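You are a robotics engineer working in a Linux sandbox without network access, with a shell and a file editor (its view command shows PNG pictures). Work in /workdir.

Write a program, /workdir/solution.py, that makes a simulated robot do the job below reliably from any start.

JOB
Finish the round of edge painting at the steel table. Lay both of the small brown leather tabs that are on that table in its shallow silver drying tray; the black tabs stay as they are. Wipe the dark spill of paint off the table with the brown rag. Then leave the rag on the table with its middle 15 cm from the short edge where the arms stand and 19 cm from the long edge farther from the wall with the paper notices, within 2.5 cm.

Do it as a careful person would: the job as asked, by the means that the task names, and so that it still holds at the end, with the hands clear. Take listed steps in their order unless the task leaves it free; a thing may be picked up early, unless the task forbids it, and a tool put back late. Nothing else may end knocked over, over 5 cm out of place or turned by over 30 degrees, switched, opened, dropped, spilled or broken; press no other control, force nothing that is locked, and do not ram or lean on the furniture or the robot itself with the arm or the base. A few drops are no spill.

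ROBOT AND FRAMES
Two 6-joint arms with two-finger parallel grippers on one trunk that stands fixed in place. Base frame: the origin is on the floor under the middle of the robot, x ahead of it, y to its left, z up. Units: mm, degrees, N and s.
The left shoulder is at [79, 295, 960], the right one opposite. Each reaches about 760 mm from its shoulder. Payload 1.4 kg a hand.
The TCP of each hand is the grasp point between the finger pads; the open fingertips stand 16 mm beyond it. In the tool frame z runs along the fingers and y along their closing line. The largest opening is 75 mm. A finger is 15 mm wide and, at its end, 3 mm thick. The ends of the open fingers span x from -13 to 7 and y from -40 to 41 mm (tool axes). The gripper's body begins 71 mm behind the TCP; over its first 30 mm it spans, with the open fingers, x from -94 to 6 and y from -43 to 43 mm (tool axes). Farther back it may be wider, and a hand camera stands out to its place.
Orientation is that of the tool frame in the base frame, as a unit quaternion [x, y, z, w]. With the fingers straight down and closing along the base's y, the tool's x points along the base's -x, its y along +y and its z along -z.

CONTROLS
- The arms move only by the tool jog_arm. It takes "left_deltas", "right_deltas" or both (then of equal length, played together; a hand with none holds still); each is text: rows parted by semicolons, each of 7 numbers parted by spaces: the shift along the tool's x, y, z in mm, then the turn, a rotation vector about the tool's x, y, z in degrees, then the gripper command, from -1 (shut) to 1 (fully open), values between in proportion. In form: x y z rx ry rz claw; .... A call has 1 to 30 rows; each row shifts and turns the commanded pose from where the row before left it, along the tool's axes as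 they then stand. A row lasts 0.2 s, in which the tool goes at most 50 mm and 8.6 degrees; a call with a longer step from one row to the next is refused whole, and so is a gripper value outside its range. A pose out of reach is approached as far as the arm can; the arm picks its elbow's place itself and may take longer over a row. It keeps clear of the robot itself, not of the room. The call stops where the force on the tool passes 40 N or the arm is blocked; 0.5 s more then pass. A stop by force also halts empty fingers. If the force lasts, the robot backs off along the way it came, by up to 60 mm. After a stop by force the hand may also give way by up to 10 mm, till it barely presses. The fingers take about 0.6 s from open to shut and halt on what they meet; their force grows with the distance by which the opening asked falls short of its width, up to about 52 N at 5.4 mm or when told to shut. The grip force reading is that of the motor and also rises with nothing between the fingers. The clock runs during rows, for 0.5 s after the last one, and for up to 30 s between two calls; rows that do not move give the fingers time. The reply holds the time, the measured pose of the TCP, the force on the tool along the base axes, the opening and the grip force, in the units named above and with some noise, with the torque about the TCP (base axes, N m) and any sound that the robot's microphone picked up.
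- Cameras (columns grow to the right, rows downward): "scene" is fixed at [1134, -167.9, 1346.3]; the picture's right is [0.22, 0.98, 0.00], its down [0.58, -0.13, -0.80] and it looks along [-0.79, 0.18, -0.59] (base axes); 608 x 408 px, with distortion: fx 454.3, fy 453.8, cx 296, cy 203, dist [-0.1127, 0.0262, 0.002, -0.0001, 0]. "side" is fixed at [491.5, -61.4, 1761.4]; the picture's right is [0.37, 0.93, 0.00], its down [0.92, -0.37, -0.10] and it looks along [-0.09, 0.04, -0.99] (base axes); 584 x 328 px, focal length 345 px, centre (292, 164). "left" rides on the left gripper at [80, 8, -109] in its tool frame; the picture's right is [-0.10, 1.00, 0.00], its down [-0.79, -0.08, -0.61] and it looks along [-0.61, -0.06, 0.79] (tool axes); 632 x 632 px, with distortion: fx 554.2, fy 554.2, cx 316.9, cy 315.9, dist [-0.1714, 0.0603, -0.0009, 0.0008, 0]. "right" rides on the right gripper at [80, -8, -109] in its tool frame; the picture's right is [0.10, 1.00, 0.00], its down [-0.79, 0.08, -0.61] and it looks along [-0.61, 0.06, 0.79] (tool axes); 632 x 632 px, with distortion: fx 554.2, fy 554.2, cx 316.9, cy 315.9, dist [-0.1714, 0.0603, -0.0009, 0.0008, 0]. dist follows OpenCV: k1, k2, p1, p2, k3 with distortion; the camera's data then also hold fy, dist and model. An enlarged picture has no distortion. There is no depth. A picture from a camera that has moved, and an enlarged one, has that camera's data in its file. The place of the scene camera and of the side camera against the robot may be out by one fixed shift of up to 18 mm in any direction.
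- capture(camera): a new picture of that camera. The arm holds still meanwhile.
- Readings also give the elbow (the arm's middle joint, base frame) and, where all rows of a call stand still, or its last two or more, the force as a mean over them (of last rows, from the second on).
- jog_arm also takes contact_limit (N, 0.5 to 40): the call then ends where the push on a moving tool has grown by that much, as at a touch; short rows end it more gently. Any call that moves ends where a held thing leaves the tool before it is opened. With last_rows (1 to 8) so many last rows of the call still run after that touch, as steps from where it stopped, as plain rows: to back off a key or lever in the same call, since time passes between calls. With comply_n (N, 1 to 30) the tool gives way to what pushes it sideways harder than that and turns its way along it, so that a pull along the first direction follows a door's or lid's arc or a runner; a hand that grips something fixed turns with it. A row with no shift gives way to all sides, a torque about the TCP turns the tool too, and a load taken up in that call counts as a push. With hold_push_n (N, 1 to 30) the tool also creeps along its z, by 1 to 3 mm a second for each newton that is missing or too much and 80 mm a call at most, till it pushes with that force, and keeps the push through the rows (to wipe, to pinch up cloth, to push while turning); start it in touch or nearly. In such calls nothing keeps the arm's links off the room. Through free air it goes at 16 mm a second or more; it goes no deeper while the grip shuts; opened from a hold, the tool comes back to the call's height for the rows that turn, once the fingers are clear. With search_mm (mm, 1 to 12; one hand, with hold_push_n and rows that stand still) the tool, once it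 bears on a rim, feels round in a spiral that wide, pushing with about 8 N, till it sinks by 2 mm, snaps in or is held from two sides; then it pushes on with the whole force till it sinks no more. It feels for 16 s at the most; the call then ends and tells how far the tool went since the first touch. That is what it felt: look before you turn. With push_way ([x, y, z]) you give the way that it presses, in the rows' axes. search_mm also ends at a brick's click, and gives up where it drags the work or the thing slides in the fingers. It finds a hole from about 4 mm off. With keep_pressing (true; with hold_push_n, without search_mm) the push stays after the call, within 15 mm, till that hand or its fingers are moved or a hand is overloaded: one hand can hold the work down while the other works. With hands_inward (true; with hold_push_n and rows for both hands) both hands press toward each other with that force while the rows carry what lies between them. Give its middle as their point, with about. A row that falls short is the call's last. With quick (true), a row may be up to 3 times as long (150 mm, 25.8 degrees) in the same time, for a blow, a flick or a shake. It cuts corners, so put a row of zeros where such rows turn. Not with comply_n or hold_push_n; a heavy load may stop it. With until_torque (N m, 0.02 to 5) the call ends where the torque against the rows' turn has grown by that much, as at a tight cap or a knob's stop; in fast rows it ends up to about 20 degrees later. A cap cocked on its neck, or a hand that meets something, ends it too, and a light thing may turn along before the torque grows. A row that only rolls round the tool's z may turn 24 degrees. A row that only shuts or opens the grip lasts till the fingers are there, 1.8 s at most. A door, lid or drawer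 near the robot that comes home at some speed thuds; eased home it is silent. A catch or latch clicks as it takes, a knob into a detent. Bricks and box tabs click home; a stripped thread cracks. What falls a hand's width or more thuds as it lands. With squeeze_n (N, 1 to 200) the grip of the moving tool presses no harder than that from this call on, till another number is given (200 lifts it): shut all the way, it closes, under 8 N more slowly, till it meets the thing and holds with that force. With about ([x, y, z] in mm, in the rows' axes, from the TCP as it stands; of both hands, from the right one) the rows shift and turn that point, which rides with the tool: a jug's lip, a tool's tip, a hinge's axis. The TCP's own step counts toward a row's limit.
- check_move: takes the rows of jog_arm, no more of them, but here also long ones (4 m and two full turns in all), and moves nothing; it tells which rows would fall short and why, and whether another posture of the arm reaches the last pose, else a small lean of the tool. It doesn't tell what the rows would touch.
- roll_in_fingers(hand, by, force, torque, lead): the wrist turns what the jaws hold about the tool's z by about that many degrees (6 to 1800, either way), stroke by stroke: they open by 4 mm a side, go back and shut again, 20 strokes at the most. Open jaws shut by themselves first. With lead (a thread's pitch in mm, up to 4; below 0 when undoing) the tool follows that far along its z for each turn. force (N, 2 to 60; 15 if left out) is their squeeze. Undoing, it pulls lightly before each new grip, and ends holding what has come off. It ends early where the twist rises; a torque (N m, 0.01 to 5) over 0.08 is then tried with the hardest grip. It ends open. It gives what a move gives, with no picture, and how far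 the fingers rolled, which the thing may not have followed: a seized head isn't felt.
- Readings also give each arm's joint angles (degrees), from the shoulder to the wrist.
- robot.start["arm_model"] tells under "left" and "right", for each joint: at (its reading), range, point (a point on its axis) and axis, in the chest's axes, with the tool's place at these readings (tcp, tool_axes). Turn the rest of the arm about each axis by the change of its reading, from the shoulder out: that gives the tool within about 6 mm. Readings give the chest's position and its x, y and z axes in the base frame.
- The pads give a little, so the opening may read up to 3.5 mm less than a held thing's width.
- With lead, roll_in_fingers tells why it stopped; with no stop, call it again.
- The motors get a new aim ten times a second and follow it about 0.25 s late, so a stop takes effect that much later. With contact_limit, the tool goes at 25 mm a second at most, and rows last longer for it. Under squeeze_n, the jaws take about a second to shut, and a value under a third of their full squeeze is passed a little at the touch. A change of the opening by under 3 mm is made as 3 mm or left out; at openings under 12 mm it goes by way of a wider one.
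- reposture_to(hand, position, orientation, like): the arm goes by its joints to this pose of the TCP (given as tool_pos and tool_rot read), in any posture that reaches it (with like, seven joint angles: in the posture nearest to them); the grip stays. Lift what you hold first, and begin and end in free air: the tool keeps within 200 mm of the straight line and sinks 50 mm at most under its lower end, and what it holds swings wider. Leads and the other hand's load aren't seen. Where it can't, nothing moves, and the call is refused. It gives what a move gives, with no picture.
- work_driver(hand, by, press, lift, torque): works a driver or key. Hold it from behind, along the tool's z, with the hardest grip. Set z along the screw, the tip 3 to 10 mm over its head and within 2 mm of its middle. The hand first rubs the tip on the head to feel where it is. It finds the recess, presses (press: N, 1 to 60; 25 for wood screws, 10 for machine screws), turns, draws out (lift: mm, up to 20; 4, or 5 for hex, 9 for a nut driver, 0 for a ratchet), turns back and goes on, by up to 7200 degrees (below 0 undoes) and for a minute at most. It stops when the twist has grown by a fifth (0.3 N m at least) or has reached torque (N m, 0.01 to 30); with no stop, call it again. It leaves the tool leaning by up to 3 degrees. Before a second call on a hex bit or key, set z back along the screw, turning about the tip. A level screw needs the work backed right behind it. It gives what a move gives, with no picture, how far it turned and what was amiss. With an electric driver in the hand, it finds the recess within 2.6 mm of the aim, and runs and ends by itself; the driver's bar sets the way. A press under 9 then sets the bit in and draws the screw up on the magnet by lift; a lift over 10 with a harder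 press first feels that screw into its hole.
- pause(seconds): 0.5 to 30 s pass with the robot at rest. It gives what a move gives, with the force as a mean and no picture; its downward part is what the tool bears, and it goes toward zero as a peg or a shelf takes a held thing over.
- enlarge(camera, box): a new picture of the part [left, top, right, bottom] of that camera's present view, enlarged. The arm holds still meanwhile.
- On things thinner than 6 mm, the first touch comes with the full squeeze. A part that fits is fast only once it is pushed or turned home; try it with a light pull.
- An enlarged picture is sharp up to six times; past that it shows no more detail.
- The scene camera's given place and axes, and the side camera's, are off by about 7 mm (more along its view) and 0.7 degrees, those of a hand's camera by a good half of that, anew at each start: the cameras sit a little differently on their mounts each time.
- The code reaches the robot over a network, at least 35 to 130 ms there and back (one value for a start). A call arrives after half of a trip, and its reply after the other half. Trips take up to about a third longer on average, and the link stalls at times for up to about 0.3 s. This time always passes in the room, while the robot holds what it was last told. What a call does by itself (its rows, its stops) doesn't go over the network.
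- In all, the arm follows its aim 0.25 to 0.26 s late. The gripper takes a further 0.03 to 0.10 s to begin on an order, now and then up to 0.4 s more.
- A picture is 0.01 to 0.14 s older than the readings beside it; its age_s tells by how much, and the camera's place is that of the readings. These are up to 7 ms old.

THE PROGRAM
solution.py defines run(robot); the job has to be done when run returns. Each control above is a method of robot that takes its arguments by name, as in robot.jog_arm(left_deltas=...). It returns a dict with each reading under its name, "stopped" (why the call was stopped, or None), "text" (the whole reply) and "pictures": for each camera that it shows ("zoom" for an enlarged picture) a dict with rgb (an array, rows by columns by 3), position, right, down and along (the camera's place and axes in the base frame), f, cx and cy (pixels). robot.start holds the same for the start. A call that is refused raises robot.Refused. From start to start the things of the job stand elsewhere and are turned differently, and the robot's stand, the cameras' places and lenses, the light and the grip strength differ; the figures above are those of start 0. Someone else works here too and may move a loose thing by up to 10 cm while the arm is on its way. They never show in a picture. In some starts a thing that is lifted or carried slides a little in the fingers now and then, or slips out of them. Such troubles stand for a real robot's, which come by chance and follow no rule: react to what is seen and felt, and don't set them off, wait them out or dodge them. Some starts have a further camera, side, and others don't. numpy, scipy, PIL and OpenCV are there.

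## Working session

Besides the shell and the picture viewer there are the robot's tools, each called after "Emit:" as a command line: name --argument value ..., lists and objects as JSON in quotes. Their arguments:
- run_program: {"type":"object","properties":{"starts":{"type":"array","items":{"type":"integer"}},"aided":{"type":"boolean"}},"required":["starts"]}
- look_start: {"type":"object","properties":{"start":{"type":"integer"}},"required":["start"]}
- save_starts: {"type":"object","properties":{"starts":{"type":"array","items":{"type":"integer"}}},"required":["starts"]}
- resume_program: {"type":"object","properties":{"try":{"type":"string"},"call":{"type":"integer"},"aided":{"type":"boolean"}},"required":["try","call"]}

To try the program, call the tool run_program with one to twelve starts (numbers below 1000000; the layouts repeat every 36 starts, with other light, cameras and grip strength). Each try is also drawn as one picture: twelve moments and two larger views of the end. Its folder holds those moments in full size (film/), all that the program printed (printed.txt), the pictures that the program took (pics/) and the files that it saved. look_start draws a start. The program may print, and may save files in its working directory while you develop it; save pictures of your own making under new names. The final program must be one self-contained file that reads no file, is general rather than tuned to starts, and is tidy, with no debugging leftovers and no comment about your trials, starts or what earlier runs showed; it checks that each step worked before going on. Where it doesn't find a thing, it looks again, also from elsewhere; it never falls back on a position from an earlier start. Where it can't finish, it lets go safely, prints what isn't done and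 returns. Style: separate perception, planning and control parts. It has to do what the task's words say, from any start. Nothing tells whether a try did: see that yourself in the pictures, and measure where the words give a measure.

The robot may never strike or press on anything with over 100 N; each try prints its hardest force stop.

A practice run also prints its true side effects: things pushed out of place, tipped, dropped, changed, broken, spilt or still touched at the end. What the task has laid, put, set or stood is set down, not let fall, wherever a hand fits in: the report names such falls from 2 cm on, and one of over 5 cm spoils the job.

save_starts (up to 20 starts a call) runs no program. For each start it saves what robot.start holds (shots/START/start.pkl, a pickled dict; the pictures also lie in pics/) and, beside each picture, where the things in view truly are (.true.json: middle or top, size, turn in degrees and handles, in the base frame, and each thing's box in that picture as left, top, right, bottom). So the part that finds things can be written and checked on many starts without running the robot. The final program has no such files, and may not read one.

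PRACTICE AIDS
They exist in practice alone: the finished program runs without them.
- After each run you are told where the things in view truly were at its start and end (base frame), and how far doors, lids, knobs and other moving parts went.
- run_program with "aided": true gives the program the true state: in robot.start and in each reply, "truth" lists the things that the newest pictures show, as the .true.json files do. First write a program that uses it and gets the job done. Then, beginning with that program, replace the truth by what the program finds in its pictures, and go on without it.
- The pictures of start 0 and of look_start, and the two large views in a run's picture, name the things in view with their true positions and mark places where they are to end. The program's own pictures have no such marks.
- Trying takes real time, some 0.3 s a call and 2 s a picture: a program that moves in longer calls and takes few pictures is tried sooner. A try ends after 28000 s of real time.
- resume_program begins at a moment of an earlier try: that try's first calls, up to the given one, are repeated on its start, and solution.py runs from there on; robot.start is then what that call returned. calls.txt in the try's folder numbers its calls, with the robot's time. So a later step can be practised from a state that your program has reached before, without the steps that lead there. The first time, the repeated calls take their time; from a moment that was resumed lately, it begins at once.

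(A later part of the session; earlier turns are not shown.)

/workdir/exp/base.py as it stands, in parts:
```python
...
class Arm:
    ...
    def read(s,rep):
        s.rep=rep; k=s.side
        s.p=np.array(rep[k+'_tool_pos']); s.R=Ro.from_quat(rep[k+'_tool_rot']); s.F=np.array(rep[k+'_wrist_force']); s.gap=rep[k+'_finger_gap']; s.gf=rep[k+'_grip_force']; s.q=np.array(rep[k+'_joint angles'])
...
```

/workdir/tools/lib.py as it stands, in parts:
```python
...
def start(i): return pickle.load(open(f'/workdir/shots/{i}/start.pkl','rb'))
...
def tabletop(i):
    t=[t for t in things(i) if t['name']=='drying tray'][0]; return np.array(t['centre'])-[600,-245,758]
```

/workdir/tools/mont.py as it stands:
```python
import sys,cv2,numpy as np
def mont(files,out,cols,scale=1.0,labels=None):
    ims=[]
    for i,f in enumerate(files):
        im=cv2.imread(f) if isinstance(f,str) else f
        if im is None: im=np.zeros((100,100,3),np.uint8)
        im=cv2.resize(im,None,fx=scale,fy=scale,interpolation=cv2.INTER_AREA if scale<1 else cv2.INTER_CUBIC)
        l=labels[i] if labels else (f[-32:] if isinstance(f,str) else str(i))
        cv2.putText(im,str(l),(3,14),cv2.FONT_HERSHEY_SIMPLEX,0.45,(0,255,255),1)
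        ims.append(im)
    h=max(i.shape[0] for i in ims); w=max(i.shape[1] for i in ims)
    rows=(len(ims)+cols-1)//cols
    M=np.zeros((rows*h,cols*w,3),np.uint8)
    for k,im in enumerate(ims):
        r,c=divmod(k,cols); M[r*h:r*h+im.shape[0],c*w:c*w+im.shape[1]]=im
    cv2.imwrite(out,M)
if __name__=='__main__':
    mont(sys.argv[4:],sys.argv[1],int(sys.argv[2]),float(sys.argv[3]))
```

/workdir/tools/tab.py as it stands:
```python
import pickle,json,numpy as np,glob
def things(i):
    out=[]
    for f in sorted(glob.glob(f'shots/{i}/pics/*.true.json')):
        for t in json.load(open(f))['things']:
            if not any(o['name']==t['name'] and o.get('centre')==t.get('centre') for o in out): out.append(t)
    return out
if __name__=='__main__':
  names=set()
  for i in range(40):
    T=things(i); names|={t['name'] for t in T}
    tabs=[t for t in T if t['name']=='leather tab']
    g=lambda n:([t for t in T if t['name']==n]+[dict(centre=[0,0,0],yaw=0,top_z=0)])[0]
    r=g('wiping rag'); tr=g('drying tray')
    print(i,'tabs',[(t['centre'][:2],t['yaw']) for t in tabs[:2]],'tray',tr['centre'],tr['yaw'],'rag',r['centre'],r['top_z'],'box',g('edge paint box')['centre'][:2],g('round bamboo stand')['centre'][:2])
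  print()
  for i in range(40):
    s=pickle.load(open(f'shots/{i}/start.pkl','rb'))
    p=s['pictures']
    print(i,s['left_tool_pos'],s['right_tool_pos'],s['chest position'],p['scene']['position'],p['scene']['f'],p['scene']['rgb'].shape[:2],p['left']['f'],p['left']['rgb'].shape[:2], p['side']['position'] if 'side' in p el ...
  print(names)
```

```bash
cd /workdir && cat src/c_plan.py src/d_arm.py
```

```text
# ------------------------------------------------------------------ planning

FINGERS_DOWN = Rotation.from_quat([0, 1, 0, 0])
LEANS = (0, 6, 12, 18, 24, 30, 36)


def hand_rot(yaw, lean=0.0, toward=None):
    """Fingers down and turned by yaw; their tips swung out by lean, toward that bearing or else straight ahead."""
    return turn(heading((yaw if toward is None else toward) + 90), -lean) * turn(UP, yaw) * FINGERS_DOWN


def poses_on(spot, tool_point, yaw, toward=None, leans=LEANS):
    """Poses that put a point of the tool frame on a spot, the most upright first."""
    rots = [hand_rot(yaw, lean, toward) for lean in leans]
    return [(spot - rot.apply(tool_point), rot) for rot in rots]


def in_sight_at(distance):
    """The point of the tool frame that the hand's camera sees at that distance, well clear of the fingers."""
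    return np.array([80.0, 0.0, -109.0]) + distance * np.array([-0.36, 0.0, 0.93])


def search_spots(near, shoulder):
    """Spots for a hand to look at: the likeliest, then all of its side of the work area, outward from there."""
    grid = [WORK_AREA + [x, y, 0] for x in (-140, 0, 140) for y in range(-420, 421, 140)]
    grid = [spot for spot in grid if apart(spot, shoulder) < 720]
    return [np.array([near[0], near[1], TABLE_Z])] + sorted(grid, key=lambda spot: apart(spot, near))


def pinch_axes(tab, yaw):
    """Axes for a hand that is turned by yaw against a tab: y along the closing line, z as upright as that allows."""
    y = tab.axes.apply(heading(yaw + 90))
    x = heading(bearing(y) - 90)
    return Rotation.from_matrix(np.array([x, y, np.cross(x, y)]).T)


@dataclass
class Pinch:
    """A way to take a tab."""
    yaw: float          # of the hand against the tab
    spot: np.ndarray    # of the middle between the fingertips, in the tab's axes
    gap: float
    width: float        # of the tab between the fingers
    margin: float
    lean: float = 0.0

    def way_down(self, tab):
        return pinch_axes(tab, self.yaw).apply(-UP)

    def slant(self, tab):
        """The angle between the ends of the fingers and the tab's face."""
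        x, _, z = pinch_axes(tab, self.yaw).inv().apply(tab.normal)
        return self.lean + np.degrees(np.arctan2(x, z))

    def pose(self, tab, height):
        """The tool's pose with the fingertips this high over the tab's face. Aslant, their lower corners take it."""
        rot = pinch_axes(tab, self.yaw) * hand_rot(0, self.lean)
        corner = FINGERTIP + [np.clip(self.slant(tab) / 4, -8, 3), 0, 0]
        return tab.to_base(self.spot) - height * self.way_down(tab) - rot.apply(corner), rot

    def is_over(self, tab, pos):
        along, across, _ = pinch_axes(tab, self.yaw).inv().apply(pos - self.pose(tab, 0)[0])
        return abs(along) < 2.5 and abs(across) < 1.1


def finger_room(clearance, start, out, along):
    """The best distance of one open finger from the tab's side, and the margin that it has there."""
    best = (-np.inf, 0.0)
    for distance in np.arange(2.0, 5.1, 0.5):
        swept = np.array([start + out * d + along * s
                          for d in np.arange(1.0, distance + 3.6, 0.5) for s in np.linspace(-5.5, 5.5, 12)])
        best = max(best, (min(distance, clearance.least(swept)) - 0.05 * abs(distance - 3.5), distance))
    return best


def plan_pinch(tab, yaw, clearance, box_top):
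    """The pinch with the most room for the fingers, with the hand turned by yaw against the tab."""
    by_sides = yaw % 180 == 0
    width = TAB_SIZE[1] if by_sides else TAB_SIZE[0]
    along, out = heading(yaw)[:2], heading(yaw + 90)[:2]
    pinches = []
    for slide in (0, -2, 2, -4, 4, -6, 6) if by_sides else (0,):
        (room_a, a), (room_b, b) = (finger_room(clearance, along * slide + way * width / 2, way, along)
                                    for way in (out, -out))
        pinch = Pinch(yaw, along * slide + out * (a - b) / 2, width + a + b, width,
                      min(room_a, room_b, 3.5) - 0.12 * abs(slide) - (0 if by_sides else 1.5))
        pos, rot = pinch.pose(tab, 0)
        x, y, _ = ((box_top - pos) @ rot.as_matrix()).T
        if np.any((x > -65) & (x < 10) & (np.abs(y) < pinch.gap / 2 + 20)):
            pinch.margin -= 4.0
        pinches.append(pinch)
    return max(pinches, key=lambda pinch: pinch.margin)


def plan_pinches(tab, clearance, box_top, arm_bearing):
    """Ways to take the tab that the wrist can turn to, the best first."""
    pinches = []
    for yaw in (0, 90, 180, 270):
        closing = tab.axes.apply(heading(yaw + 90))
        twist = abs((bearing(closing) - 90 - arm_bearing + 180) % 360 - 180)
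        roll = np.degrees(np.arcsin(abs(closing[2])))
        if twist > 112 or roll > 35:
            continue
        upright = plan_pinch(tab, yaw, clearance, box_top)
        for lean in range(-18, 31, 6):
            pinch = replace(upright, lean=lean)
            pinch.margin -= 0.001 * (3 * twist + 4 * roll ** 2 + lean ** 2 + 2 * min(abs(pinch.slant(tab)), 30) ** 2)
            pinches.append(pinch)
    return sorted(pinches, key=lambda pinch: -pinch.margin)


def free_spot_in(tray, laid, shoulder):
    """A spot on the tray's floor, on its middle line, away from the tabs that lie there."""
    spots = [tray.to_base([x, 0, 2 - TRAY_SIZE[2]]) for x in range(-40, 41, 10)]
    return max(spots, key=lambda spot: min([45] + [apart(spot, tray.to_base(tab)) for tab in laid])
               - 0.1 * apart(spot, shoulder))


def carry_path(start, end, box_middle):
    """Poses from one to the other at the same height: straight, but round the paint box."""
    (pos, rot), (end_pos, end_rot) = start, end
    swing = (rot.inv() * end_rot).as_rotvec(degrees=True)
    path = []
    for share in np.arange(1, 8) / 8:
        place = pos + share * (end_pos - pos)
        if box_middle is not None:
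            place = place + heading(bearing(place - box_middle)) * max(135 - apart(place, box_middle), 0)
        path.append((place, rot * turn(swing, share)))
    return path + [end]


def wipe_strokes(spill):
    """Places for the rag's middle: to and fro over the spill, in lanes side by side, to end beyond it."""
    lanes = (0, 0, -14, -14, 14, 14) * 2
    return [spill.middle + [lane, 60 * (-1) ** k, 0] for k, lane in enumerate(lanes)] + [spill.middle + [0, 115, 0]]


def shift_to_place(measures):
    """The shift that brings the rag to its place, from several cameras' measures, the surest first; or None."""
    shift = np.zeros(3)
    for way, wanted in RAG_PLACE.items():
        distances = np.array([measure[way] for measure in measures if way in measure])
        if not len(distances):
            return None
        agree = np.abs(distances - distances[:, None]) < 25
        shift += heading(way) * (distances[agree[agree.sum(axis=1).argmax()]].mean() - wanted)
    return shift


# ------------------------------------------------------------------- control

class Camera:
    """A fixed camera. Its offset is a correction of its given place."""

    def __init__(self, robot, name):
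        self.robot, self.name = robot, name
        self.offset = np.zeros(3)

    def _view(self, picture, cast=None):
        return View(picture, self.offset, cast)

    def look(self):
        return self._view(self.robot.capture(camera=self.name)["pictures"][self.name])

    def look_closer(self, view, point, radius):
        reply = self.robot.enlarge(camera=self.name, box=view.box_round(point, radius))
        return self._view(reply["pictures"]["zoom"], view.cast)


class HandCamera(Camera):
    """A camera that rides on a hand. Its offset is in the tool's axes."""

    def __init__(self, arm):
        super().__init__(arm.robot, arm.side)
        self.arm = arm
        self.calibrated = False

    def _view(self, picture, cast=None):
        arm = self.arm
        righted = {axis: arm.hidden_tilt.apply(picture[axis]) for axis in ("right", "down", "along")}
        righted["position"] = arm.pos + arm.hidden_tilt.apply(picture["position"] - arm.pos)
        bodies = [arm.pos + arm.rot.apply(body) for body in hand_bodies(arm.gap)]
        return View({**picture, **righted}, arm.rot.apply(self.offset), cast, bodies)

    def calibrate(self):
        """Find the offset from the fingertips, where they stand out from what is behind them."""
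        if not self.calibrated:
            offset = measure_camera_offset(self.look(), self.arm.pos, self.arm.rot, self.arm.gap)
            if offset is not None:
                self.offset, self.calibrated = offset, True


class Arm:
    """One arm with its hand and camera. Keeps track of the commanded pose (the aim) beside the measured one."""

    def __init__(self, robot, side):
        self.robot, self.side = robot, side
        self.shoulder = np.array(robot.start["arm_model"][side]["point"][0]) + robot.start["chest position"]
        self.hidden_tilt = Rotation.identity()      # turns the hand as it is read into the hand as it is
        self.levelled = False
        self._read(robot.start)
        self.aim_pos, self.aim_rot, self.aim_gap = self.pos, self.rot, FULL_GAP
        self.pushing = False
        self.camera = HandCamera(self)

    def _read(self, reply):
        self.pos = np.array(reply[f"{self.side}_tool_pos"], float)
        self.rot = self.hidden_tilt * Rotation.from_quat(reply[f"{self.side}_tool_rot"])
        self.gap = reply[f"{self.side}_finger_gap"]
        self.joints = list(reply[f"{self.side}_joint angles"])

    @property
    def tip(self):
        return self.pos + self.rot.apply(FINGERTIP)

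    @property
    def holding(self):
        return self.aim_gap == 0 and self.gap > 3

    def bearing_to(self, place):
        return bearing(place - self.shoulder)

    def level_by(self, normal):
        """Learn the hand's hidden tilt from the normal that its camera tells for a level thing."""
        self.hidden_tilt, self.levelled = Rotation.align_vectors([UP], [normal])[0], True
        self.rot, self.aim_rot = self.hidden_tilt * self.rot, self.hidden_tilt * self.aim_rot

    def _rows(self, poses, step, swing_step=8.0):
        """Rows that lead the aim straight through the poses."""
        rows, (pos, rot) = [], (self.aim_pos, self.aim_rot)
        for next_pos, next_rot in poses:
            shift, swing = next_pos - pos, (rot.inv() * next_rot).as_rotvec(degrees=True)
            count = int(max(np.linalg.norm(shift) / step, np.linalg.norm(swing) / swing_step)) + 1
            as_read = [self.hidden_tilt.inv() * rot * turn(swing, k / count) for k in range(count)]
            rows += [[*axes.inv().apply(shift / count), *(swing / count)] for axes in as_read]
            pos, rot = next_pos, next_rot
        return rows

    def _deltas(self, rows):
        claw = 2 * self.aim_gap / FULL_GAP - 1
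        return {f"{self.side}_deltas": "; ".join(" ".join(f"{v:.3f}" for v in (*row, claw)) for row in rows)}

    def _jog(self, rows, **options):
        for first in range(0, len(rows), 30):
            reply = self.robot.jog_arm(**self._deltas(rows[first:first + 30]), **options)
            self._read(reply)
            if reply["stopped"]:
                self.aim_pos, self.aim_rot = self.pos, self.rot
                raise Trouble(f"the {self.side} arm was {reply['stopped']}")

    def can_follow(self, *poses):
        """Whether the arm reaches the poses, with some reach to spare."""
        farther = [(pos + 12 * heading(self.bearing_to(pos)), rot) for pos, rot in poses]
        return "every row is in reach" in self.robot.check_move(**self._deltas(self._rows(farther, 120, 30)))["text"]

    def follow(self, *poses, step=35.0, gap=None, **options):
        """Move through the poses in straight lines."""
        if gap is not None:
            self.aim_gap = gap
        self._jog(self._rows(poses, step) + [[0] * 6], **options)
        self.aim_pos, self.aim_rot = poses[-1]

    def shift(self, by, step=35.0, **options):
        self.follow((self.aim_pos + by, self.aim_rot), step=step, **options)

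    def set_gap(self, gap, **options):
        self.aim_gap = gap
        self._jog([[0] * 6] * 6, **options)

    def rise(self):
        """Go up clear of the things on the table, drawing in a little, as the reach shrinks with height."""
        if self.aim_pos[2] < TABLE_Z + 50:
            self.shift(UP * (TABLE_Z + 55 - self.aim_pos[2]), step=12.0)
        if self.aim_pos[2] < CLEAR_Z:
            self.shift((UP - 0.25 * heading(self.bearing_to(self.pos))) * (CLEAR_Z + 5 - self.aim_pos[2]))

    def travel(self, choices, gap=FULL_GAP):
        """Go, over the things on the table, to the first of these poses that is in reach; tell whether one was."""
        self.rise()
        for pos, rot in choices:
            route = [(pos + UP * max(CLEAR_Z - pos[2], 0), rot), (pos, rot)]
            if self.can_follow(*route):
                self.follow(*route, gap=gap)
                return True
        return False

    def point_camera(self, spot, distance, yaw=None, gap=FULL_GAP):
        """Bring the hand's camera to that distance from a spot; tell whether it got there."""
        toward = self.bearing_to(spot)
        return self.travel(poses_on(spot, in_sight_at(distance), toward if yaw is None else yaw, toward), gap)

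    def park(self):
        """Go up and aside, out of the other arm's and the cameras' way."""
        self.rise()
        place = self.shoulder + [190, 120 * np.sign(self.shoulder[1]), 50]
        self.follow((place, hand_rot(0)), gap=FULL_GAP)

    def sink_to(self, pos, way=-UP, step=3.0, press=8.0, within=np.inf):
        """Go down a line to a place in small steps, each of which steers back onto the line.

        Tells whether something held the hand up, so that it fell behind its aim by a further `press`.
        """
        free = (self.aim_pos - self.pos) @ way
        for _ in range(int((pos - self.pos) @ way / step) + 14):
            ahead = (pos - self.pos) @ way
            aside = pos - self.pos - ahead * way
            if ahead < 0.5 and np.linalg.norm(aside) < within:
                break
            self.shift(0.8 * aside + way * np.clip(ahead + 0.5, 0.3, step), step=3.5)
            if (self.aim_pos - self.pos) @ way > free + press:
                return True
        return False

    def touch_down(self):
        if not self.sink_to(self.pos + UP * (TABLE_Z - 12 - self.tip[2]), step=5.0):
            raise Trouble(f"the {self.side} hand felt nothing under it")

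    def push_down(self, force):
        """Begin to bear on what the fingers touch; the robot then sets the height of the aim by itself."""
        self.pushing = True
        self.set_gap(self.aim_gap, hold_push_n=force)

    def let_go(self):
        """Open the hand, setting down first what it holds, and rise."""
        if self.pushing:
            self.shift(8 * UP, step=2.0)
            self.set_gap(60)
            self.shift(70 * UP, step=12.0)
            self.aim_pos, self.pushing = self.pos, False
            as_read = (self.hidden_tilt.inv() * self.aim_rot).as_quat()
            self._read(self.robot.reposture_to(hand=self.side, position=self.pos.tolist(),
                                               orientation=as_read.tolist(), like=self.joints))
        elif self.holding:
            if self.pos[2] - self.aim_pos[2] < 10:
                self.shift(-UP * (self.aim_pos[2] - self.pos[2] + 14), step=4.0)
                self.sink_to(self.pos + UP * (TABLE_Z - 6 - self.tip[2]), step=4.0)
            self.set_gap(self.gap + 9)
        self.rise()
```

```bash
cd /workdir && cat src/e_job.py exp/dev.py build.sh tools/lib.py
```

```text
def look_around(arm, near, fixed_cameras=()):
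    """Ever new views of the table: (camera, view, where to search it, how far round there)."""
    for camera in fixed_cameras:
        yield camera, camera.look(), WORK_AREA, WORK_RADIUS
    for spot in search_spots(near, arm.shoulder):
        if arm.point_camera(spot, 330):
            yield arm.camera, arm.camera.look(), spot, 170.0


class TabWork:
    """Lays the brown tabs in the tray."""
    COUNT = 2
    CARRY_HEIGHT = 40.0     # of the fingertips over the table

    def __init__(self, arm, fixed_cameras):
        self.arm, self.fixed_cameras = arm, fixed_cameras
        self.tray = None
        self.box_middle = None
        self.likely_place = WORK_AREA - [140, 0, 0]

    def run(self):
        for _ in range(12):
            try:
                laid = self.tabs_in_tray()
                if len(laid) >= self.COUNT:
                    return
                self.pick_up(*self.find_loose_tab())
                self.lay_in_tray(laid)
            except Trouble as trouble:
                print(f"Tabs: {trouble}.")
                self.arm.let_go()
        raise Trouble("not both brown tabs are in the tray")

    def tabs_in_tray(self):
        """Find the tray anew, and the brown tabs in it, in its own axes."""
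        near = WORK_AREA if self.tray is None else self.tray.middle
        for camera, view, spot, reach in look_around(self.arm, near, self.fixed_cameras):
            tray = find_tray(view, spot, reach)
            if tray is None:
                continue
            self.tray = tray
            patches = brown_patches(camera.look_closer(view, tray.middle, 115))
            laid = [tray.to_own(patch.middle) for patch in patches if lies_in(tray, patch.middle)]
            box_top = find_box_top(view)
            if len(box_top):
                self.box_middle = np.median(box_top, axis=0)
            if not self.arm.camera.calibrated:
                self.calibrate_over_tray(camera)
            return laid
        raise Trouble("the tray was not found")

    def calibrate_over_tray(self, finder):
        """Over the tray's plain floor, set the hand's camera by the fingertips, and the tray's finder by that one."""
        arm = self.arm
        toward = arm.bearing_to(self.tray.middle)
        for back, gap in ((45, 45), (60, 35), (30, 55)):
            spot = self.tray.middle - back * heading(toward) + 50 * UP
            if arm.travel(poses_on(spot, FINGERTIP, toward, leans=LEANS[3:]), gap):
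                arm.camera.calibrate()
                tray = find_tray(arm.camera.look(), self.tray.middle, 45)
                if tray is not None:
                    if finder is not arm.camera:
                        finder.offset += tray.middle - self.tray.middle
                    self.tray = tray
            if arm.camera.calibrated:
                break

    def see_tab(self, guess, reach, same_slope=False):
        """The hand's view, and the tab within reach of the guess, or None."""
        camera = self.arm.camera
        view = camera.look()
        patch = nearest_patch(view, guess.middle, reach)
        if patch is None:
            return view, None
        return view, fit_tab(camera.look_closer(view, patch.middle, 24), Flat(patch.middle, guess.axes), same_slope)

    def see_again(self, tab, same_slope):
        view, seen = self.see_tab(tab, 15, same_slope)
        if seen is None:
            raise Trouble("the tab is not to be seen where it was")
        return view, seen

    def find_loose_tab(self):
        """A brown tab outside the tray, with a near view of it."""
        for _, view, spot, _ in look_around(self.arm, self.likely_place):
            patches = [patch for patch in brown_patches(view) if not lies_in(self.tray, patch.middle)]
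            for patch in sorted(patches, key=lambda patch: apart(patch.middle, spot)):
                for swing in (0, 45):
                    if self.arm.point_camera(patch.middle, 225, self.arm.bearing_to(patch.middle) + swing):
                        near_view, tab = self.see_tab(patch, 45)
                        if tab is not None and not self.arm.levelled and tab.normal[2] > np.cos(np.radians(9)):
                            self.arm.level_by(tab.normal)
                            near_view, tab = self.see_tab(tab, 25)
                        if tab is not None and not lies_in(self.tray, tab.middle):
                            self.likely_place = tab.middle
                            return near_view, tab
        raise Trouble("no further brown tab was found")

    def pick_up(self, view, tab):
        arm = self.arm
        box_top = find_box_top(view)
        pinches = plan_pinches(tab, Clearance(view, tab), box_top, arm.bearing_to(tab.middle))
        pinch = next((p for p in pinches if arm.can_follow(*(p.pose(tab, h) for h in (85, 45, 0)))), None)
        if pinch is None:
            raise Trouble("a brown tab is out of reach")
        arm.follow(pinch.pose(tab, 85), pinch.pose(tab, 45), gap=pinch.width + 15)
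        view, tab = self.see_again(tab, same_slope=False)
        pinch = replace(plan_pinch(tab, pinch.yaw, Clearance(view, tab), box_top), lean=pinch.lean)
        down = pinch.way_down(tab)
        arm.follow(pinch.pose(tab, 28), step=6.0, gap=pinch.gap)
        for height in (12, 9, 7, 5):
            if arm.sink_to(pinch.pose(tab, height)[0], down, step=4.0, press=12.0, within=0.7):
                raise Trouble("something is in the way over the tab")
            _, tab = self.see_again(tab, same_slope=True)
            if pinch.is_over(tab, arm.pos):
                break
        else:
            raise Trouble("the fingers did not get over the tab")
        touching = arm.sink_to(pinch.pose(tab, -5.5)[0], down)
        arm.shift(4 * down * touching, step=1.0, gap=0, squeeze_n=12)
        arm.set_gap(0)
        if abs(arm.gap - pinch.width + 1.2) > 2.5:
            raise Trouble("the fingers missed the tab")
        arm.shift(-down * (TABLE_Z + self.CARRY_HEIGHT + 6 - arm.tip[2] + arm.pos[2] - arm.aim_pos[2]), step=8.0)
        if not arm.holding or nearest_patch(arm.camera.look(), arm.tip, 20) is None:
            raise Trouble("the tab did not come up with the hand")

    def lay_in_tray(self, laid):
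        arm = self.arm
        try:
            for _ in range(3):
                tray = self.tray
                self.carry_over(free_spot_in(tray, laid, arm.shoulder))
                found = (find_tray(camera.look(), tray.middle, 130) for camera in self.fixed_cameras)
                self.tray = next(filter(None, found), tray)
                if apart(self.tray.middle, tray.middle) < 15:
                    break
            if not arm.holding:
                raise Trouble("the tab slipped out of the fingers")
        except Trouble:
            self.likely_place = arm.tip
            raise
        arm.let_go()

    def carry_over(self, spot):
        """Carry the tab, low, to over a spot."""
        arm = self.arm
        hover = np.array([spot[0], spot[1], TABLE_Z + self.CARRY_HEIGHT])
        for end in poses_on(hover, FINGERTIP, arm.bearing_to(spot)):
            path = carry_path((arm.aim_pos, arm.aim_rot), end, self.box_middle)
            if arm.can_follow(*path):
                return arm.follow(*path)
        raise Trouble("the tray is out of reach")


class RagWork:
    """Wipes up the spill, and leaves the rag at its place."""
    PUSH = 8.0      # N
    TRAIL = 6.0     # how far the dragged rag stays behind the aim

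    def __init__(self, arm, fixed_cameras):
        self.arm, self.fixed_cameras = arm, fixed_cameras
        self.rag_middle = WORK_AREA

    def find_rag(self):
        for _, view, spot, reach in look_around(self.arm, self.rag_middle, self.fixed_cameras):
            rag = find_rag(view, spot, reach)
            if rag is not None:
                self.rag_middle = rag.middle
                return
        raise Trouble("the rag was not found")

    def find_spill(self):
        """The spill, made out from two places; or None."""
        arm = self.arm
        beside_rag = self.rag_middle + 100 * heading(bearing(arm.shoulder * [0, 1, 0]))
        for _, view, spot, reach in look_around(arm, beside_rag):
            arm.camera.calibrate()
            hint = find_spill(view, spot, reach)
            if hint is not None and hint.evidence > 0.6 and arm.point_camera(hint.middle, 280, yaw=0):
                spill = find_spill(arm.camera.look(), hint.middle, 40)
                if spill is not None and spill.evidence > 0.88:
                    return spill
        return None

    def take_rag(self):
        """Pinch the rag at its middle, and bear on it."""
        arm = self.arm
        for _ in range(3):
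            expected = self.rag_middle
            if not arm.point_camera(expected - [15, 0, 0], 350, yaw=0):
                raise Trouble("the rag is out of reach")
            rag = find_rag(arm.camera.look(), expected, 150)
            if rag is None:
                self.find_rag()
                continue
            self.rag_middle = rag.middle
            if apart(rag.middle, expected) < 25:
                break
        else:
            raise Trouble("the rag is not to be seen where it was")
        if not arm.travel(poses_on(rag.middle + 45 * UP, FINGERTIP, 0, arm.bearing_to(rag.middle), LEANS[:4]), 60):
            raise Trouble("the rag is out of reach")
        rag = find_rag(arm.camera.look(), self.rag_middle, 100)
        if rag is None or rag.depth_at(arm.tip) < 15:
            raise Trouble("the rag is no longer under the hand")
        arm.shift(-20 * UP, step=6.0)
        arm.touch_down()
        arm.push_down(self.PUSH)
        arm.set_gap(0, hold_push_n=self.PUSH, squeeze_n=200)
        arm.set_gap(0, hold_push_n=self.PUSH)
        if not arm.holding:
            raise Trouble("the fingers got no hold of the rag")

    def drag_to(self, place):
        """Slide the rag over the table, bearing on it, till its middle is at that place."""
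        arm = self.arm
        by = (place - self.rag_middle) * [1, 1, 0]
        if not arm.can_follow((arm.aim_pos + by, arm.aim_rot)):
            raise Trouble("the rag's way leads out of reach")
        self.rag_middle = self.rag_middle + by
        arm.shift(by, step=15.0, hold_push_n=self.PUSH)
        if not arm.holding:
            raise Trouble("the rag slipped out of the fingers")

    def is_clean(self, spill):
        """Look from both sides, since the lamps' glare on the steel may hide a stain."""
        stains = [stain_left(self.arm.camera.look(), spill) for side in (65, -65)
                  if self.arm.point_camera(spill.middle + [0, side, 0], 300, yaw=0)]
        return max((stain for stain in stains if stain is not None), default=1.0) < 0.016

    def wipe(self):
        self.find_rag()
        spill = self.find_spill()
        if spill is None:
            raise Trouble("the spill was not found, so it is not wiped up")
        for _ in range(5):
            try:
                self.take_rag()
                for place in wipe_strokes(spill):
                    self.drag_to(place)
                self.arm.let_go()
                if self.is_clean(spill):
                    return
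            except Trouble as trouble:
                print(f"Wiping: {trouble}.")
                self.arm.let_go()
        raise Trouble("the spill may not be wiped up fully")

    def measure_rag(self):
        """The shift that the rag still needs. The arm ends parked."""
        arm = self.arm
        measures = []
        for distance in (400, 460):
            if arm.point_camera(self.rag_middle + [-70, 35, 0], distance, yaw=0):
                measures = [rag_to_edges(arm.camera.look(), self.rag_middle)]
                if shift_to_place(measures) is not None:
                    break
        arm.park()
        measures += [rag_to_edges(camera.look(), self.rag_middle) for camera in self.fixed_cameras]
        shift = shift_to_place(measures)
        if shift is None:
            self.find_rag()
            raise Trouble("the rag's distances from the table's edges could not be measured")
        return shift

    def leave_rag(self):
        for _ in range(7):
            try:
                shift = self.measure_rag()
                if np.linalg.norm(shift) < 11:
                    return
                self.take_rag()
                self.drag_to(self.rag_middle + shift + self.TRAIL * heading(bearing(shift)))
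            except Trouble as trouble:
                print(f"Placing the rag: {trouble}.")
            self.arm.let_go()
        raise Trouble("the rag may not lie at its place")


def run(robot):
    left, right = Arm(robot, "left"), Arm(robot, "right")
    fixed_cameras = [Camera(robot, name) for name in ("scene", "side") if name in robot.start["pictures"]]
    tabs, rag = TabWork(right, fixed_cameras), RagWork(left, fixed_cameras)
    not_done = []
    for step in (left.park, tabs.run, right.park, rag.wipe, rag.leave_rag, left.park):
        try:
            step()
        except (Trouble, robot.Refused) as trouble:
            not_done.append(str(trouble))
    print("Not done: " + "; ".join(not_done) + "." if not_done else "Done.")


# ---- development wrapper (not part of the final program)
import pickle as _pk, time as _time
np.set_printoptions(precision=1,suppress=True,linewidth=200)
_LOG=open('trace.txt','w'); _ST={'t':0,'n':0,'truth':[]}
def T(*a):
    print(f"[{_ST['n']:3d} {_ST['t']:6.1f}]",*a,file=_LOG,flush=True)
def tr(name): return [t for t in _ST['truth'] if t['name']==name]
class Spy:
    def __init__(s,r): s._r=r; s.start=r.start; s.Refused=r.Refused
    def __getattr__(s,k):
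        f=getattr(s._r,k)
        def g(**kw):
            rep=f(**kw); _ST['n']+=1
            if 't' in rep: _ST['t']=rep['t']
            if rep.get('truth'): _ST['truth']=rep['truth']
            if k=='check_move' and 'every row is in reach' not in rep['text']: pass
            if rep.get('stopped'): T('   STOP',rep['stopped'][:70],rep['right_tool_pos'],[l for l in rep['text'].split(chr(10)) if 'sound' in l or 'hear' in l])
            elif k=='jog_arm' and ('thud' in rep['text'] or 'sound' in rep['text'] or 'short' in rep['text']): T('   NOTE',rep['text'][:600])
            return rep
        return g
def _fmt(x):
    if isinstance(x,Flat): n=x.normal; return f"Flat({x.middle} yaw {bearing(x.axes.apply([1,0,0])):.0f} tilt {np.degrees(n[:2])})"
    if isinstance(x,Rag): return f"Rag({x.middle} {x.area:.0f} {x.whole})"
    if isinstance(x,Spill): return f"Spill({x.middle} ev {x.evidence:.2f})"
    if isinstance(x,Pinch): return f"Pinch(yaw {x.yaw} spot {x.spot} gap {x.gap} m {x.margin:.1f} lean {x.lean})"
    if isinstance(x,(list,tuple)): return '['+', '.join(_fmt(v) for v in x[:3])+']'
    if isinstance(x,float): return f"{x:.3f}"
    if isinstance(x,View): return 'view'
    return str(x)
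def _wrap(name):
    f=globals()[name]
    def g(*a,**k):
        r=f(*a,**k); T(name,'->',_fmt(r)); return r
    globals()[name]=g
for _n in 'find_tray fit_tab find_rag find_spill stain_left rag_to_edges measure_camera_offset shift_to_place'.split(): _wrap(_n)
def _wrapm(cls,name,show):
    f=getattr(cls,name)
    def g(self,*a,**k):
        try: r=f(self,*a,**k)
        except Trouble as e: T(name,'TROUBLE',e); raise
        T(name,show(self,r,*a)); return r
    setattr(cls,name,g)
_st=lambda a:f"tip {a.tip} lag {a.pos-a.aim_pos} gap {a.gap} lean {np.degrees(np.arccos(-a.rot.apply(UP)[2])):.0f}"
for _n in 'sink_to set_gap let_go travel'.split(): _wrapm(Arm,_n,lambda s,r,*a:f"{r} {s.side} {_st(s)}")
_wrapm(Pinch,'is_over',lambda s,r,tab,pos:f"{r} {pinch_axes(tab,s.yaw).inv().apply(pos-s.pose(tab,0)[0])} {_fmt(s)}")
_wrapm(TabWork,'tabs_in_tray',lambda s,r:f"{r} box {s.box_middle}")
for _n in('pick_up','carry_over'): _wrapm(TabWork,_n,lambda s,r,*a:_st(s.arm))
for _n in('take_rag','drag_to'): _wrapm(RagWork,_n,lambda s,r,*a:_st(s.arm)+f" rag {s.rag_middle}")
_run=run
def run(robot):
    _run(Spy(robot)); print('t',_ST['t'],'calls',_ST['n'])
#!/bin/sh
cd /workdir && cat src/*.py $@ > solution.py && python3 -m py_compile solution.py && wc -l solution.py
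import sys,glob,json,pickle,os; sys.path.insert(0,'/workdir/tools')
from mont import mont
exec(''.join(open(f).read() for f in sorted(glob.glob('/workdir/src/*.py'))))
np.set_printoptions(precision=2,suppress=True,linewidth=200)
def pic(f):
    j=json.load(open(f[:-4]+'.json')); j['rgb']=cv2.imread(f)[...,::-1].copy(); return j
def bgr(v): return np.uint8(np.clip(v.rgb[...,::-1],0,255)).copy()
def start(i): return pickle.load(open(f'/workdir/shots/{i}/start.pkl','rb'))
from tab import things

_s0=start(0)
def _mount(side):
    p=_s0['pictures'][side]; R=Rotation.from_quat(_s0[side+'_tool_rot']); C=Rotation.from_matrix(np.array([p['right'],p['down'],p['along']]).T)
    return R.inv().apply(np.array(p['position'])-_s0[side+'_tool_pos']),R.inv()*C
def hand_pose(p,side):
    t,M=_mount(side); R=Rotation.from_matrix(np.array([p['right'],p['down'],p['along']]).T)*M.inv()
    return np.array(p['position'])-R.apply(t),R
def hview(f,gap=75,off=(0,0,0)):
    side='left' if 'left' in os.path.basename(f) else 'right'; p=pic(f); pos,R=hand_pose(p,side)
    return View(p,R.apply(off),None,[pos+R.apply(b) for b in hand_bodies(gap)])
def num(f): return int(os.path.basename(f).split('_')[0])
def pics(run,kind): return sorted(glob.glob(f'runs/{run}/pics/*_{kind}.png'),key=num)
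def tabletop(i):
    t=[t for t in things(i) if t['name']=='drying tray'][0]; return np.array(t['centre'])-[600,-245,758]
```

```bash
cd /workdir && head -90 runs/017_start7/trace.txt | cut -c1-220; cat runs/017_start7/printed.txt | head -30; ls runs/017_start7
```

```text
[  2    1.8] find_tray -> Flat([ 615. -181.  766.] yaw 0 tilt [0. 0.])
[  5    7.1] travel True right tip [ 574.4 -190.6  823. ] lag [ 3.3 -0.3  7. ] gap 45.0 lean 19
[  6    7.1] measure_camera_offset -> [ 5.6  1.1 -4.3]
[  7    7.1] find_tray -> Flat([ 603.5 -191.7  766. ] yaw 3 tilt [0. 0.])
[  7    7.1] tabs_in_tray [] box [ 407.4 -116.1  808. ]
[ 10   11.4] travel True right tip [351.9 -27.2 931.7] lag [ 0.1 -0.7 -0.2] gap 75.0 lean 0
[ 13   13.2] travel True right tip [373.9 -30.  840.9] lag [-0.1  1.5  4.6] gap 75.0 lean 1
[ 15   13.2] fit_tab -> Flat([373.9 -32.6 755.5] yaw -5 tilt [-0.2 -0.5])
[ 17   13.2] fit_tab -> Flat([373.6 -33.4 755.5] yaw -5 tilt [-0.2  0. ])
[ 21   16.4] fit_tab -> Flat([371.6 -34.7 754.8] yaw -5 tilt [0.1 0.5])
[ 28   25.2] sink_to False right tip [375.4 -36.  766.4] lag [1.4 3.3 6.5] gap 23.3 lean 0
[ 30   25.2] fit_tab -> Flat([370.7 -33.8 753.9] yaw -5 tilt [0.1 0.5])
[ 30   25.2] is_over True [ 0.8 -0.8 12.4] Pinch(yaw 0 spot [ 4.  -1.2] gap 23.5 m 1.7 lean 0)
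[ 38   33.4] sink_to True right tip [374.8 -35.2 750.9] lag [ 2.7  2.4 15. ] gap 23.3 lean 0
[ 40   38.1] set_gap None right tip [374.  -38.1 750.6] lag [ 1.9 -0.4 18.7] gap 0.0 lean 0
[ 40   38.1] pick_up TROUBLE the fingers missed the tab
[ 42   41.1] let_go None right tip [360.5 -49.8 831.6] lag [-1.7 -3.8 -7.4] gap 0.0 lean 1
[ 43   41.1] find_tray -> Flat([ 603.2 -189.6  766. ] yaw -3 tilt [0. 0.])
[ 44   41.1] tabs_in_tray [] box [ 396.6 -129.9  808. ]
[ 46   46.0] travel True right tip [345.5 -60.1 925.6] lag [ 1.5 -1.5 -6.3] gap 74.9 lean 1
[ 49   47.9] travel True right tip [310.5 -75.3 832.9] lag [ 1.2 -1.1 -3.4] gap 74.9 lean 1
[ 51   47.9] fit_tab -> Flat([311.4 -69.5 755.3] yaw 6 tilt [0.2 0.2])
[ 55   51.1] fit_tab -> Flat([311.  -71.3 754.9] yaw 6 tilt [0.6 0.6])
[ 60   58.2] sink_to True right tip [310.8 -72.  806.7] lag [ 0.5 -6.2 39.8] gap 20.5 lean 1
[ 60   58.2] pick_up TROUBLE something is in the way over the tab
[ 62   60.6] let_go None right tip [303.2 -78.6 834.5] lag [ 2.3 -4.3 -4.5] gap 20.3 lean 1
[ 63   60.6] find_tray -> Flat([ 605.2 -189.7  766. ] yaw -3 tilt [0. 0.])
[ 64   60.6] tabs_in_tray [] box [ 395.4 -122.9  808. ]
[ 66   64.8] travel True right tip [283.3 -98.1 926.2] lag [ 0.5 -2.2 -5.7] gap 75.0 lean 1
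[ 69   66.5] travel True right tip [310.2 -70.7 840.3] lag [ 1.5 -0.7  4. ] gap 75.0 lean 1
[ 71   66.5] fit_tab -> Flat([311.7 -69.3 755.3] yaw 6 tilt [0.2 0.2])
[ 75   69.9] fit_tab -> Flat([310.9 -71.6 754.8] yaw 6 tilt [0.3 0.7])
[ 80   76.5] sink_to True right tip [306.8 -64.1 805.6] lag [-4.2  8.6 38.8] gap 21.1 lean 2
[ 80   76.5] pick_up TROUBLE something is in the way over the tab
[ 82   78.8] let_go None right tip [297.2 -81.7 832.1] lag [-4.8  0.6 -6.9] gap 21.4 lean 2
[ 83   78.8] find_tray -> Flat([ 605.2 -189.7  766. ] yaw -3 tilt [0. 0.])
[ 84   78.8] tabs_in_tray [] box [ 383.2 -115.2  808. ]
[ 86   83.7] travel True right tip [282.2 -97.1 927. ] lag [-0.7 -1.4 -4.9] gap 75.0 lean 1
[ 90   86.1] travel True right tip [405.   38.7 838. ] lag [-0.9  0.7  2.3] gap 75.0 lean 6
[ 92   86.1] fit_tab -> Flat([422.1  40.1 756.8] yaw -86 tilt [-0.6  0.5])
[ 98   89.6] fit_tab -> Flat([422.3  42.2 756.7] yaw -86 tilt [-0.3  0.3])
[105   98.3] sink_to False right tip [422.3  44.3 768.7] lag [1.5 0.9 6.9] gap 26.0 lean 7
[107   98.3] fit_tab -> Flat([422.   42.9 756.1] yaw -86 tilt [-0.3  0.3])
[107   98.3] is_over True [-0.3 -0.2 12.4] Pinch(yaw 180 spot [-0.  0.] gap 26.0 m 3.5 lean 6)
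[115  106.4] sink_to True right tip [420.7  43.5 753.6] lag [-3.  -3.9 15.8] gap 25.9 lean 6
[117  109.8] set_gap None right tip [422.1  44.5 753.3] lag [-1.7 -2.9 19.5] gap 14.8 lean 6
[118  111.9]    STOP stopped in row 8 (right hand): the held thing left the tool; the comma [421.1, 40.5, 788.1] []
[118  111.9] pick_up TROUBLE the right arm was stopped in row 8 (right hand): the held thing left the tool; the commanded pose is now the measured one
[120  114.4] let_go None right tip [411.2  31.7 829.2] lag [-0.4 -1.4 -9.8] gap 0.7 lean 4
[121  114.4] find_tray -> Flat([ 603. -191.  766.] yaw 0 tilt [0. 0.])
[122  114.4] tabs_in_tray [] box [ 378.6 -115.7  808. ]
[125  119.6] travel True right tip [381.1   4.2 921.3] lag [ 1.2  3.5 -5.6] gap 75.0 lean 5
[129  121.5] travel True right tip [413.4  31.5 840.1] lag [-1.6  2.1  4.4] gap 75.0 lean 6
[131  121.5] fit_tab -> Flat([421.7  35.  756.9] yaw 89 tilt [-0.7  0.6])
[137  124.7] fit_tab -> Flat([420.   39.7 756.3] yaw 90 tilt [-0.   0.3])
[146  135.4] sink_to False right tip [419.7  40.8 764.2] lag [ 1.2 -0.3  0.8] gap 27.0 lean 6
[148  135.4] fit_tab -> Flat([419.8  40.5 756.6] yaw 90 tilt [-0.   0.3])
[148  135.4] is_over True [-1.2  0.2  7.4] Pinch(yaw 0 spot [0. 0.] gap 26.0 m 3.5 lean 6)
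[155  142.6] sink_to True right tip [420.   42.4 753.7] lag [ 1.1  0.9 11.3] gap 27.0 lean 6
[157  147.0] set_gap None right tip [419.4  42.4 753.4] lag [ 0.6  0.9 15. ] gap 14.3 lean 6
[159  149.4] pick_up tip [415.2  37.6 783.7] lag [ -3.3  -3.5 -12.3] gap 14.3 lean 5
[163  153.7] carry_over tip [ 562.2 -189.6  792.7] lag [-0.8  1.4  2.6] gap 14.3 lean 12
[164  153.7] find_tray -> Flat([ 606. -190.  766.] yaw 0 tilt [0. 0.])
[176  168.6] sink_to True right tip [ 564.4 -189.6  752.4] lag [-1.6  0.4 17.8] gap 14.3 lean 12
[177  170.6] set_gap None right tip [ 566.5 -187.5  752.5] lag [ 0.4  2.4 17.8] gap 23.2 lean 12
[179  173.6] let_go None right tip [ 552.9 -190.9  832.7] lag [-0.8  1.7 -6.6] gap 23.3 lean 12
[180  173.6] find_tray -> Flat([ 607. -193.  766.] yaw 0 tilt [0. 0.])
[181  173.6] tabs_in_tray [array([-48.9,   0.7, -14. ])] box [ 378.6 -115.   808. ]
[184  178.5] travel True right tip [376.3  -6.3 920. ] lag [-2.9 -2.  -6.9] gap 74.8 lean 5
[187  179.9] travel True right tip [353.3 -25.3 926.8] lag [ 1.7  1.2 -5.1] gap 74.8 lean 0
[192  181.8] travel True right tip [453.1 -41.3 921.4] lag [-3.3  0.1  1.6] gap 74.8 lean 11
[197  184.1] travel True right tip [332.4  77.6 920.9] lag [-3.  -1.1  1.1] gap 74.8 lean 12
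[204  186.4] travel True right tip [438.2  62.8 901.3] lag [-2.6 -1.6  1. ] gap 74.8 lean 24
[207  189.0] travel True right tip [ 346.1 -154.6  928.2] lag [ 0.9  2.8 -3.7] gap 74.8 lean 0
[211  191.1] travel True right tip [ 464.8 -157.8  929.4] lag [-0.8  1.2  2.5] gap 74.8 lean 6
[219  193.4] travel True right tip [548.3 -57.3 894.4] lag [-0.3 -1.6  6.2] gap 74.8 lean 30
[226  196.9] travel True right tip [328.1 184.7 904.6] lag [1.  0.4 4.2] gap 74.8 lean 24
[233  200.8] travel True right tip [ 553.1 -168.4  901. ] lag [-1.2 -0.1  0.6] gap 74.8 lean 24
[236  203.4] travel True right tip [ 342.2 -278.4  930. ] lag [ 1.   4.  -1.9] gap 74.8 lean 1
[240  205.5] travel True right tip [ 461.  -279.3  928.1] lag [-1.5  3.3  1.2] gap 74.8 lean 6
[246  207.5] travel True right tip [ 565.  -280.   912.3] lag [-2.   3.2  1.3] gap 74.8 lean 18
[249  210.3] travel True right tip [ 345.1 -404.9  928.4] lag [ 1.5  1.5 -3.5] gap 74.8 lean 0
[253  212.4] travel True right tip [ 462.3 -407.3  928.1] lag [-2.  -1.8  1.2] gap 74.8 lean 6
[259  214.4] travel True right tip [ 565.6 -403.   912.7] lag [-3.1 -1.2  1.7] gap 74.8 lean 18
[260  214.4] let_go None right tip [ 565.6 -403.   912.7] lag [-3.1 -1.2  1.7] gap 74.8 lean 18
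[261  214.4] find_tray -> Flat([ 605. -193.  766.] yaw 0 tilt [0. 0.])
[262  214.4] tabs_in_tray [array([-47. ,   0.5, -14. ])] box [ 378.6 -115.   808. ]
[265  221.4] travel True right tip [379.3  -6.1 927.5] lag [-0.2 -2.   0.6] gap 74.8 lean 6
[268  222.8] travel True right tip [352.5 -28.2 923. ] lag [ 1.  -1.5 -8.9] gap 74.8 lean 1
[273  224.7] travel True right tip [455.2 -42.3 920.1] lag [-1.3 -0.9  0.3] gap 74.8 lean 12
Tabs: the fingers missed the tab.
Tabs: something is in the way over the tab.
Tabs: something is in the way over the tab.
Tabs: the right arm was stopped in row 8 (right hand): the held thing left the tool; the commanded pose is now the measured one.
Tabs: no further brown tab was found.
Tabs: no further brown tab was found.
Tabs: no further brown tab was found.
Tabs: no further brown tab was found.
Tabs: no further brown tab was found.
Tabs: no further brown tab was found.
Tabs: no further brown tab was found.
Not done: not both brown tabs are in the tray.
t 639.5 calls 893
calls.txt
film
film.png
pics
printed.txt
solution.py
trace.txt
```

```bash
cd /workdir && cat tools/tab.py | head -30; python3 - <<'E'
exec(open('tools/lib.py').read())
for i in range(36):
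    try:
        off=tabletop(i)
        tabs=[t for t in things(i) if 'tab' in t['name'] and 'brown' in t['name']]
        print(i,off[:2],[ (t['name'][-8:],np.round(np.array(t['centre'])-off).tolist(),t.get('turn')) for t in tabs], 'side' in start(i)['pictures'])
    except Exception as e: print(i,'err',e)
print([t['name'] for t in things(0)])
print(things(0)[0])
E
```

```text
import pickle,json,numpy as np,glob
def things(i):
    out=[]
    for f in sorted(glob.glob(f'shots/{i}/pics/*.true.json')):
        for t in json.load(open(f))['things']:
            if not any(o['name']==t['name'] and o.get('centre')==t.get('centre') for o in out): out.append(t)
    return out
if __name__=='__main__':
  names=set()
  for i in range(40):
    T=things(i); names|={t['name'] for t in T}
    tabs=[t for t in T if t['name']=='leather tab']
    g=lambda n:([t for t in T if t['name']==n]+[dict(centre=[0,0,0],yaw=0,top_z=0)])[0]
    r=g('wiping rag'); tr=g('drying tray')
    print(i,'tabs',[(t['centre'][:2],t['yaw']) for t in tabs[:2]],'tray',tr['centre'],tr['yaw'],'rag',r['centre'],r['top_z'],'box',g('edge paint box')['centre'][:2],g('round bamboo stand')['centre'][:2])
  print()
  for i in range(40):
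    s=pickle.load(open(f'shots/{i}/start.pkl','rb'))
    p=s['pictures']
    print(i,s['left_tool_pos'],s['right_tool_pos'],s['chest position'],p['scene']['position'],p['scene']['f'],p['scene']['rgb'].shape[:2],p['left']['f'],p['left']['rgb'].shape[:2], p['side']['position'] if 'side' in p else None)
  print(names)
0 [0. 0.] [] True
1 [0. 0.] [] True
2 [ 0. 50.] [] True
3 [-50. -50.] [] True
4 [-50.  50.] [] True
5 [0. 0.] [] True
6 [50. 50.] [] True
7 [ 0. 50.] [] True
8 [0. 0.] [] True
9 [ 0. 50.] [] True
10 [50. 50.] [] True
11 [50.  0.] [] True
12 [ 50. -50.] [] True
13 [-50. -50.] [] True
14 [-50.   0.] [] True
15 [-50. -50.] [] True
16 [0. 0.] [] True
17 [-50.  50.] [] True
18 [-50.   0.] [] True
19 [50.  0.] [] True
20 [ 50. -50.] [] True
21 [  0. -50.] [] True
22 [0. 0.] [] True
23 [50.  0.] [] True
24 [ 50. -50.] [] True
25 [  0. -50.] [] True
26 [0. 0.] [] True
27 [  0. -50.] [] True
28 [0. 0.] [] True
29 [  0. -50.] [] True
30 [0. 0.] [] True
31 [0. 0.] [] True
32 [0. 0.] [] True
33 [0. 0.] [] True
34 [0. 0.] [] True
35 [0. 0.] [] True
['leather tab', 'drying tray', 'leather tab', 'wiping rag', 'pink paint box flap', 'edge paint box', 'pink box roller', 'leather tab', 'leather tab', 'leather tab', 'round bamboo stand', 'leather tab', 'leather tab', 'leather tab', 'leather tab', 'leather tab']
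{'name': 'leather tab', 'centre': [392.0, -85.0, 751.0], 'size': [31.0, 16.0, 2.0], 'yaw': -90.0, 'tilt': 0, 'foot_top_z': [750.0, 752.0]}
```

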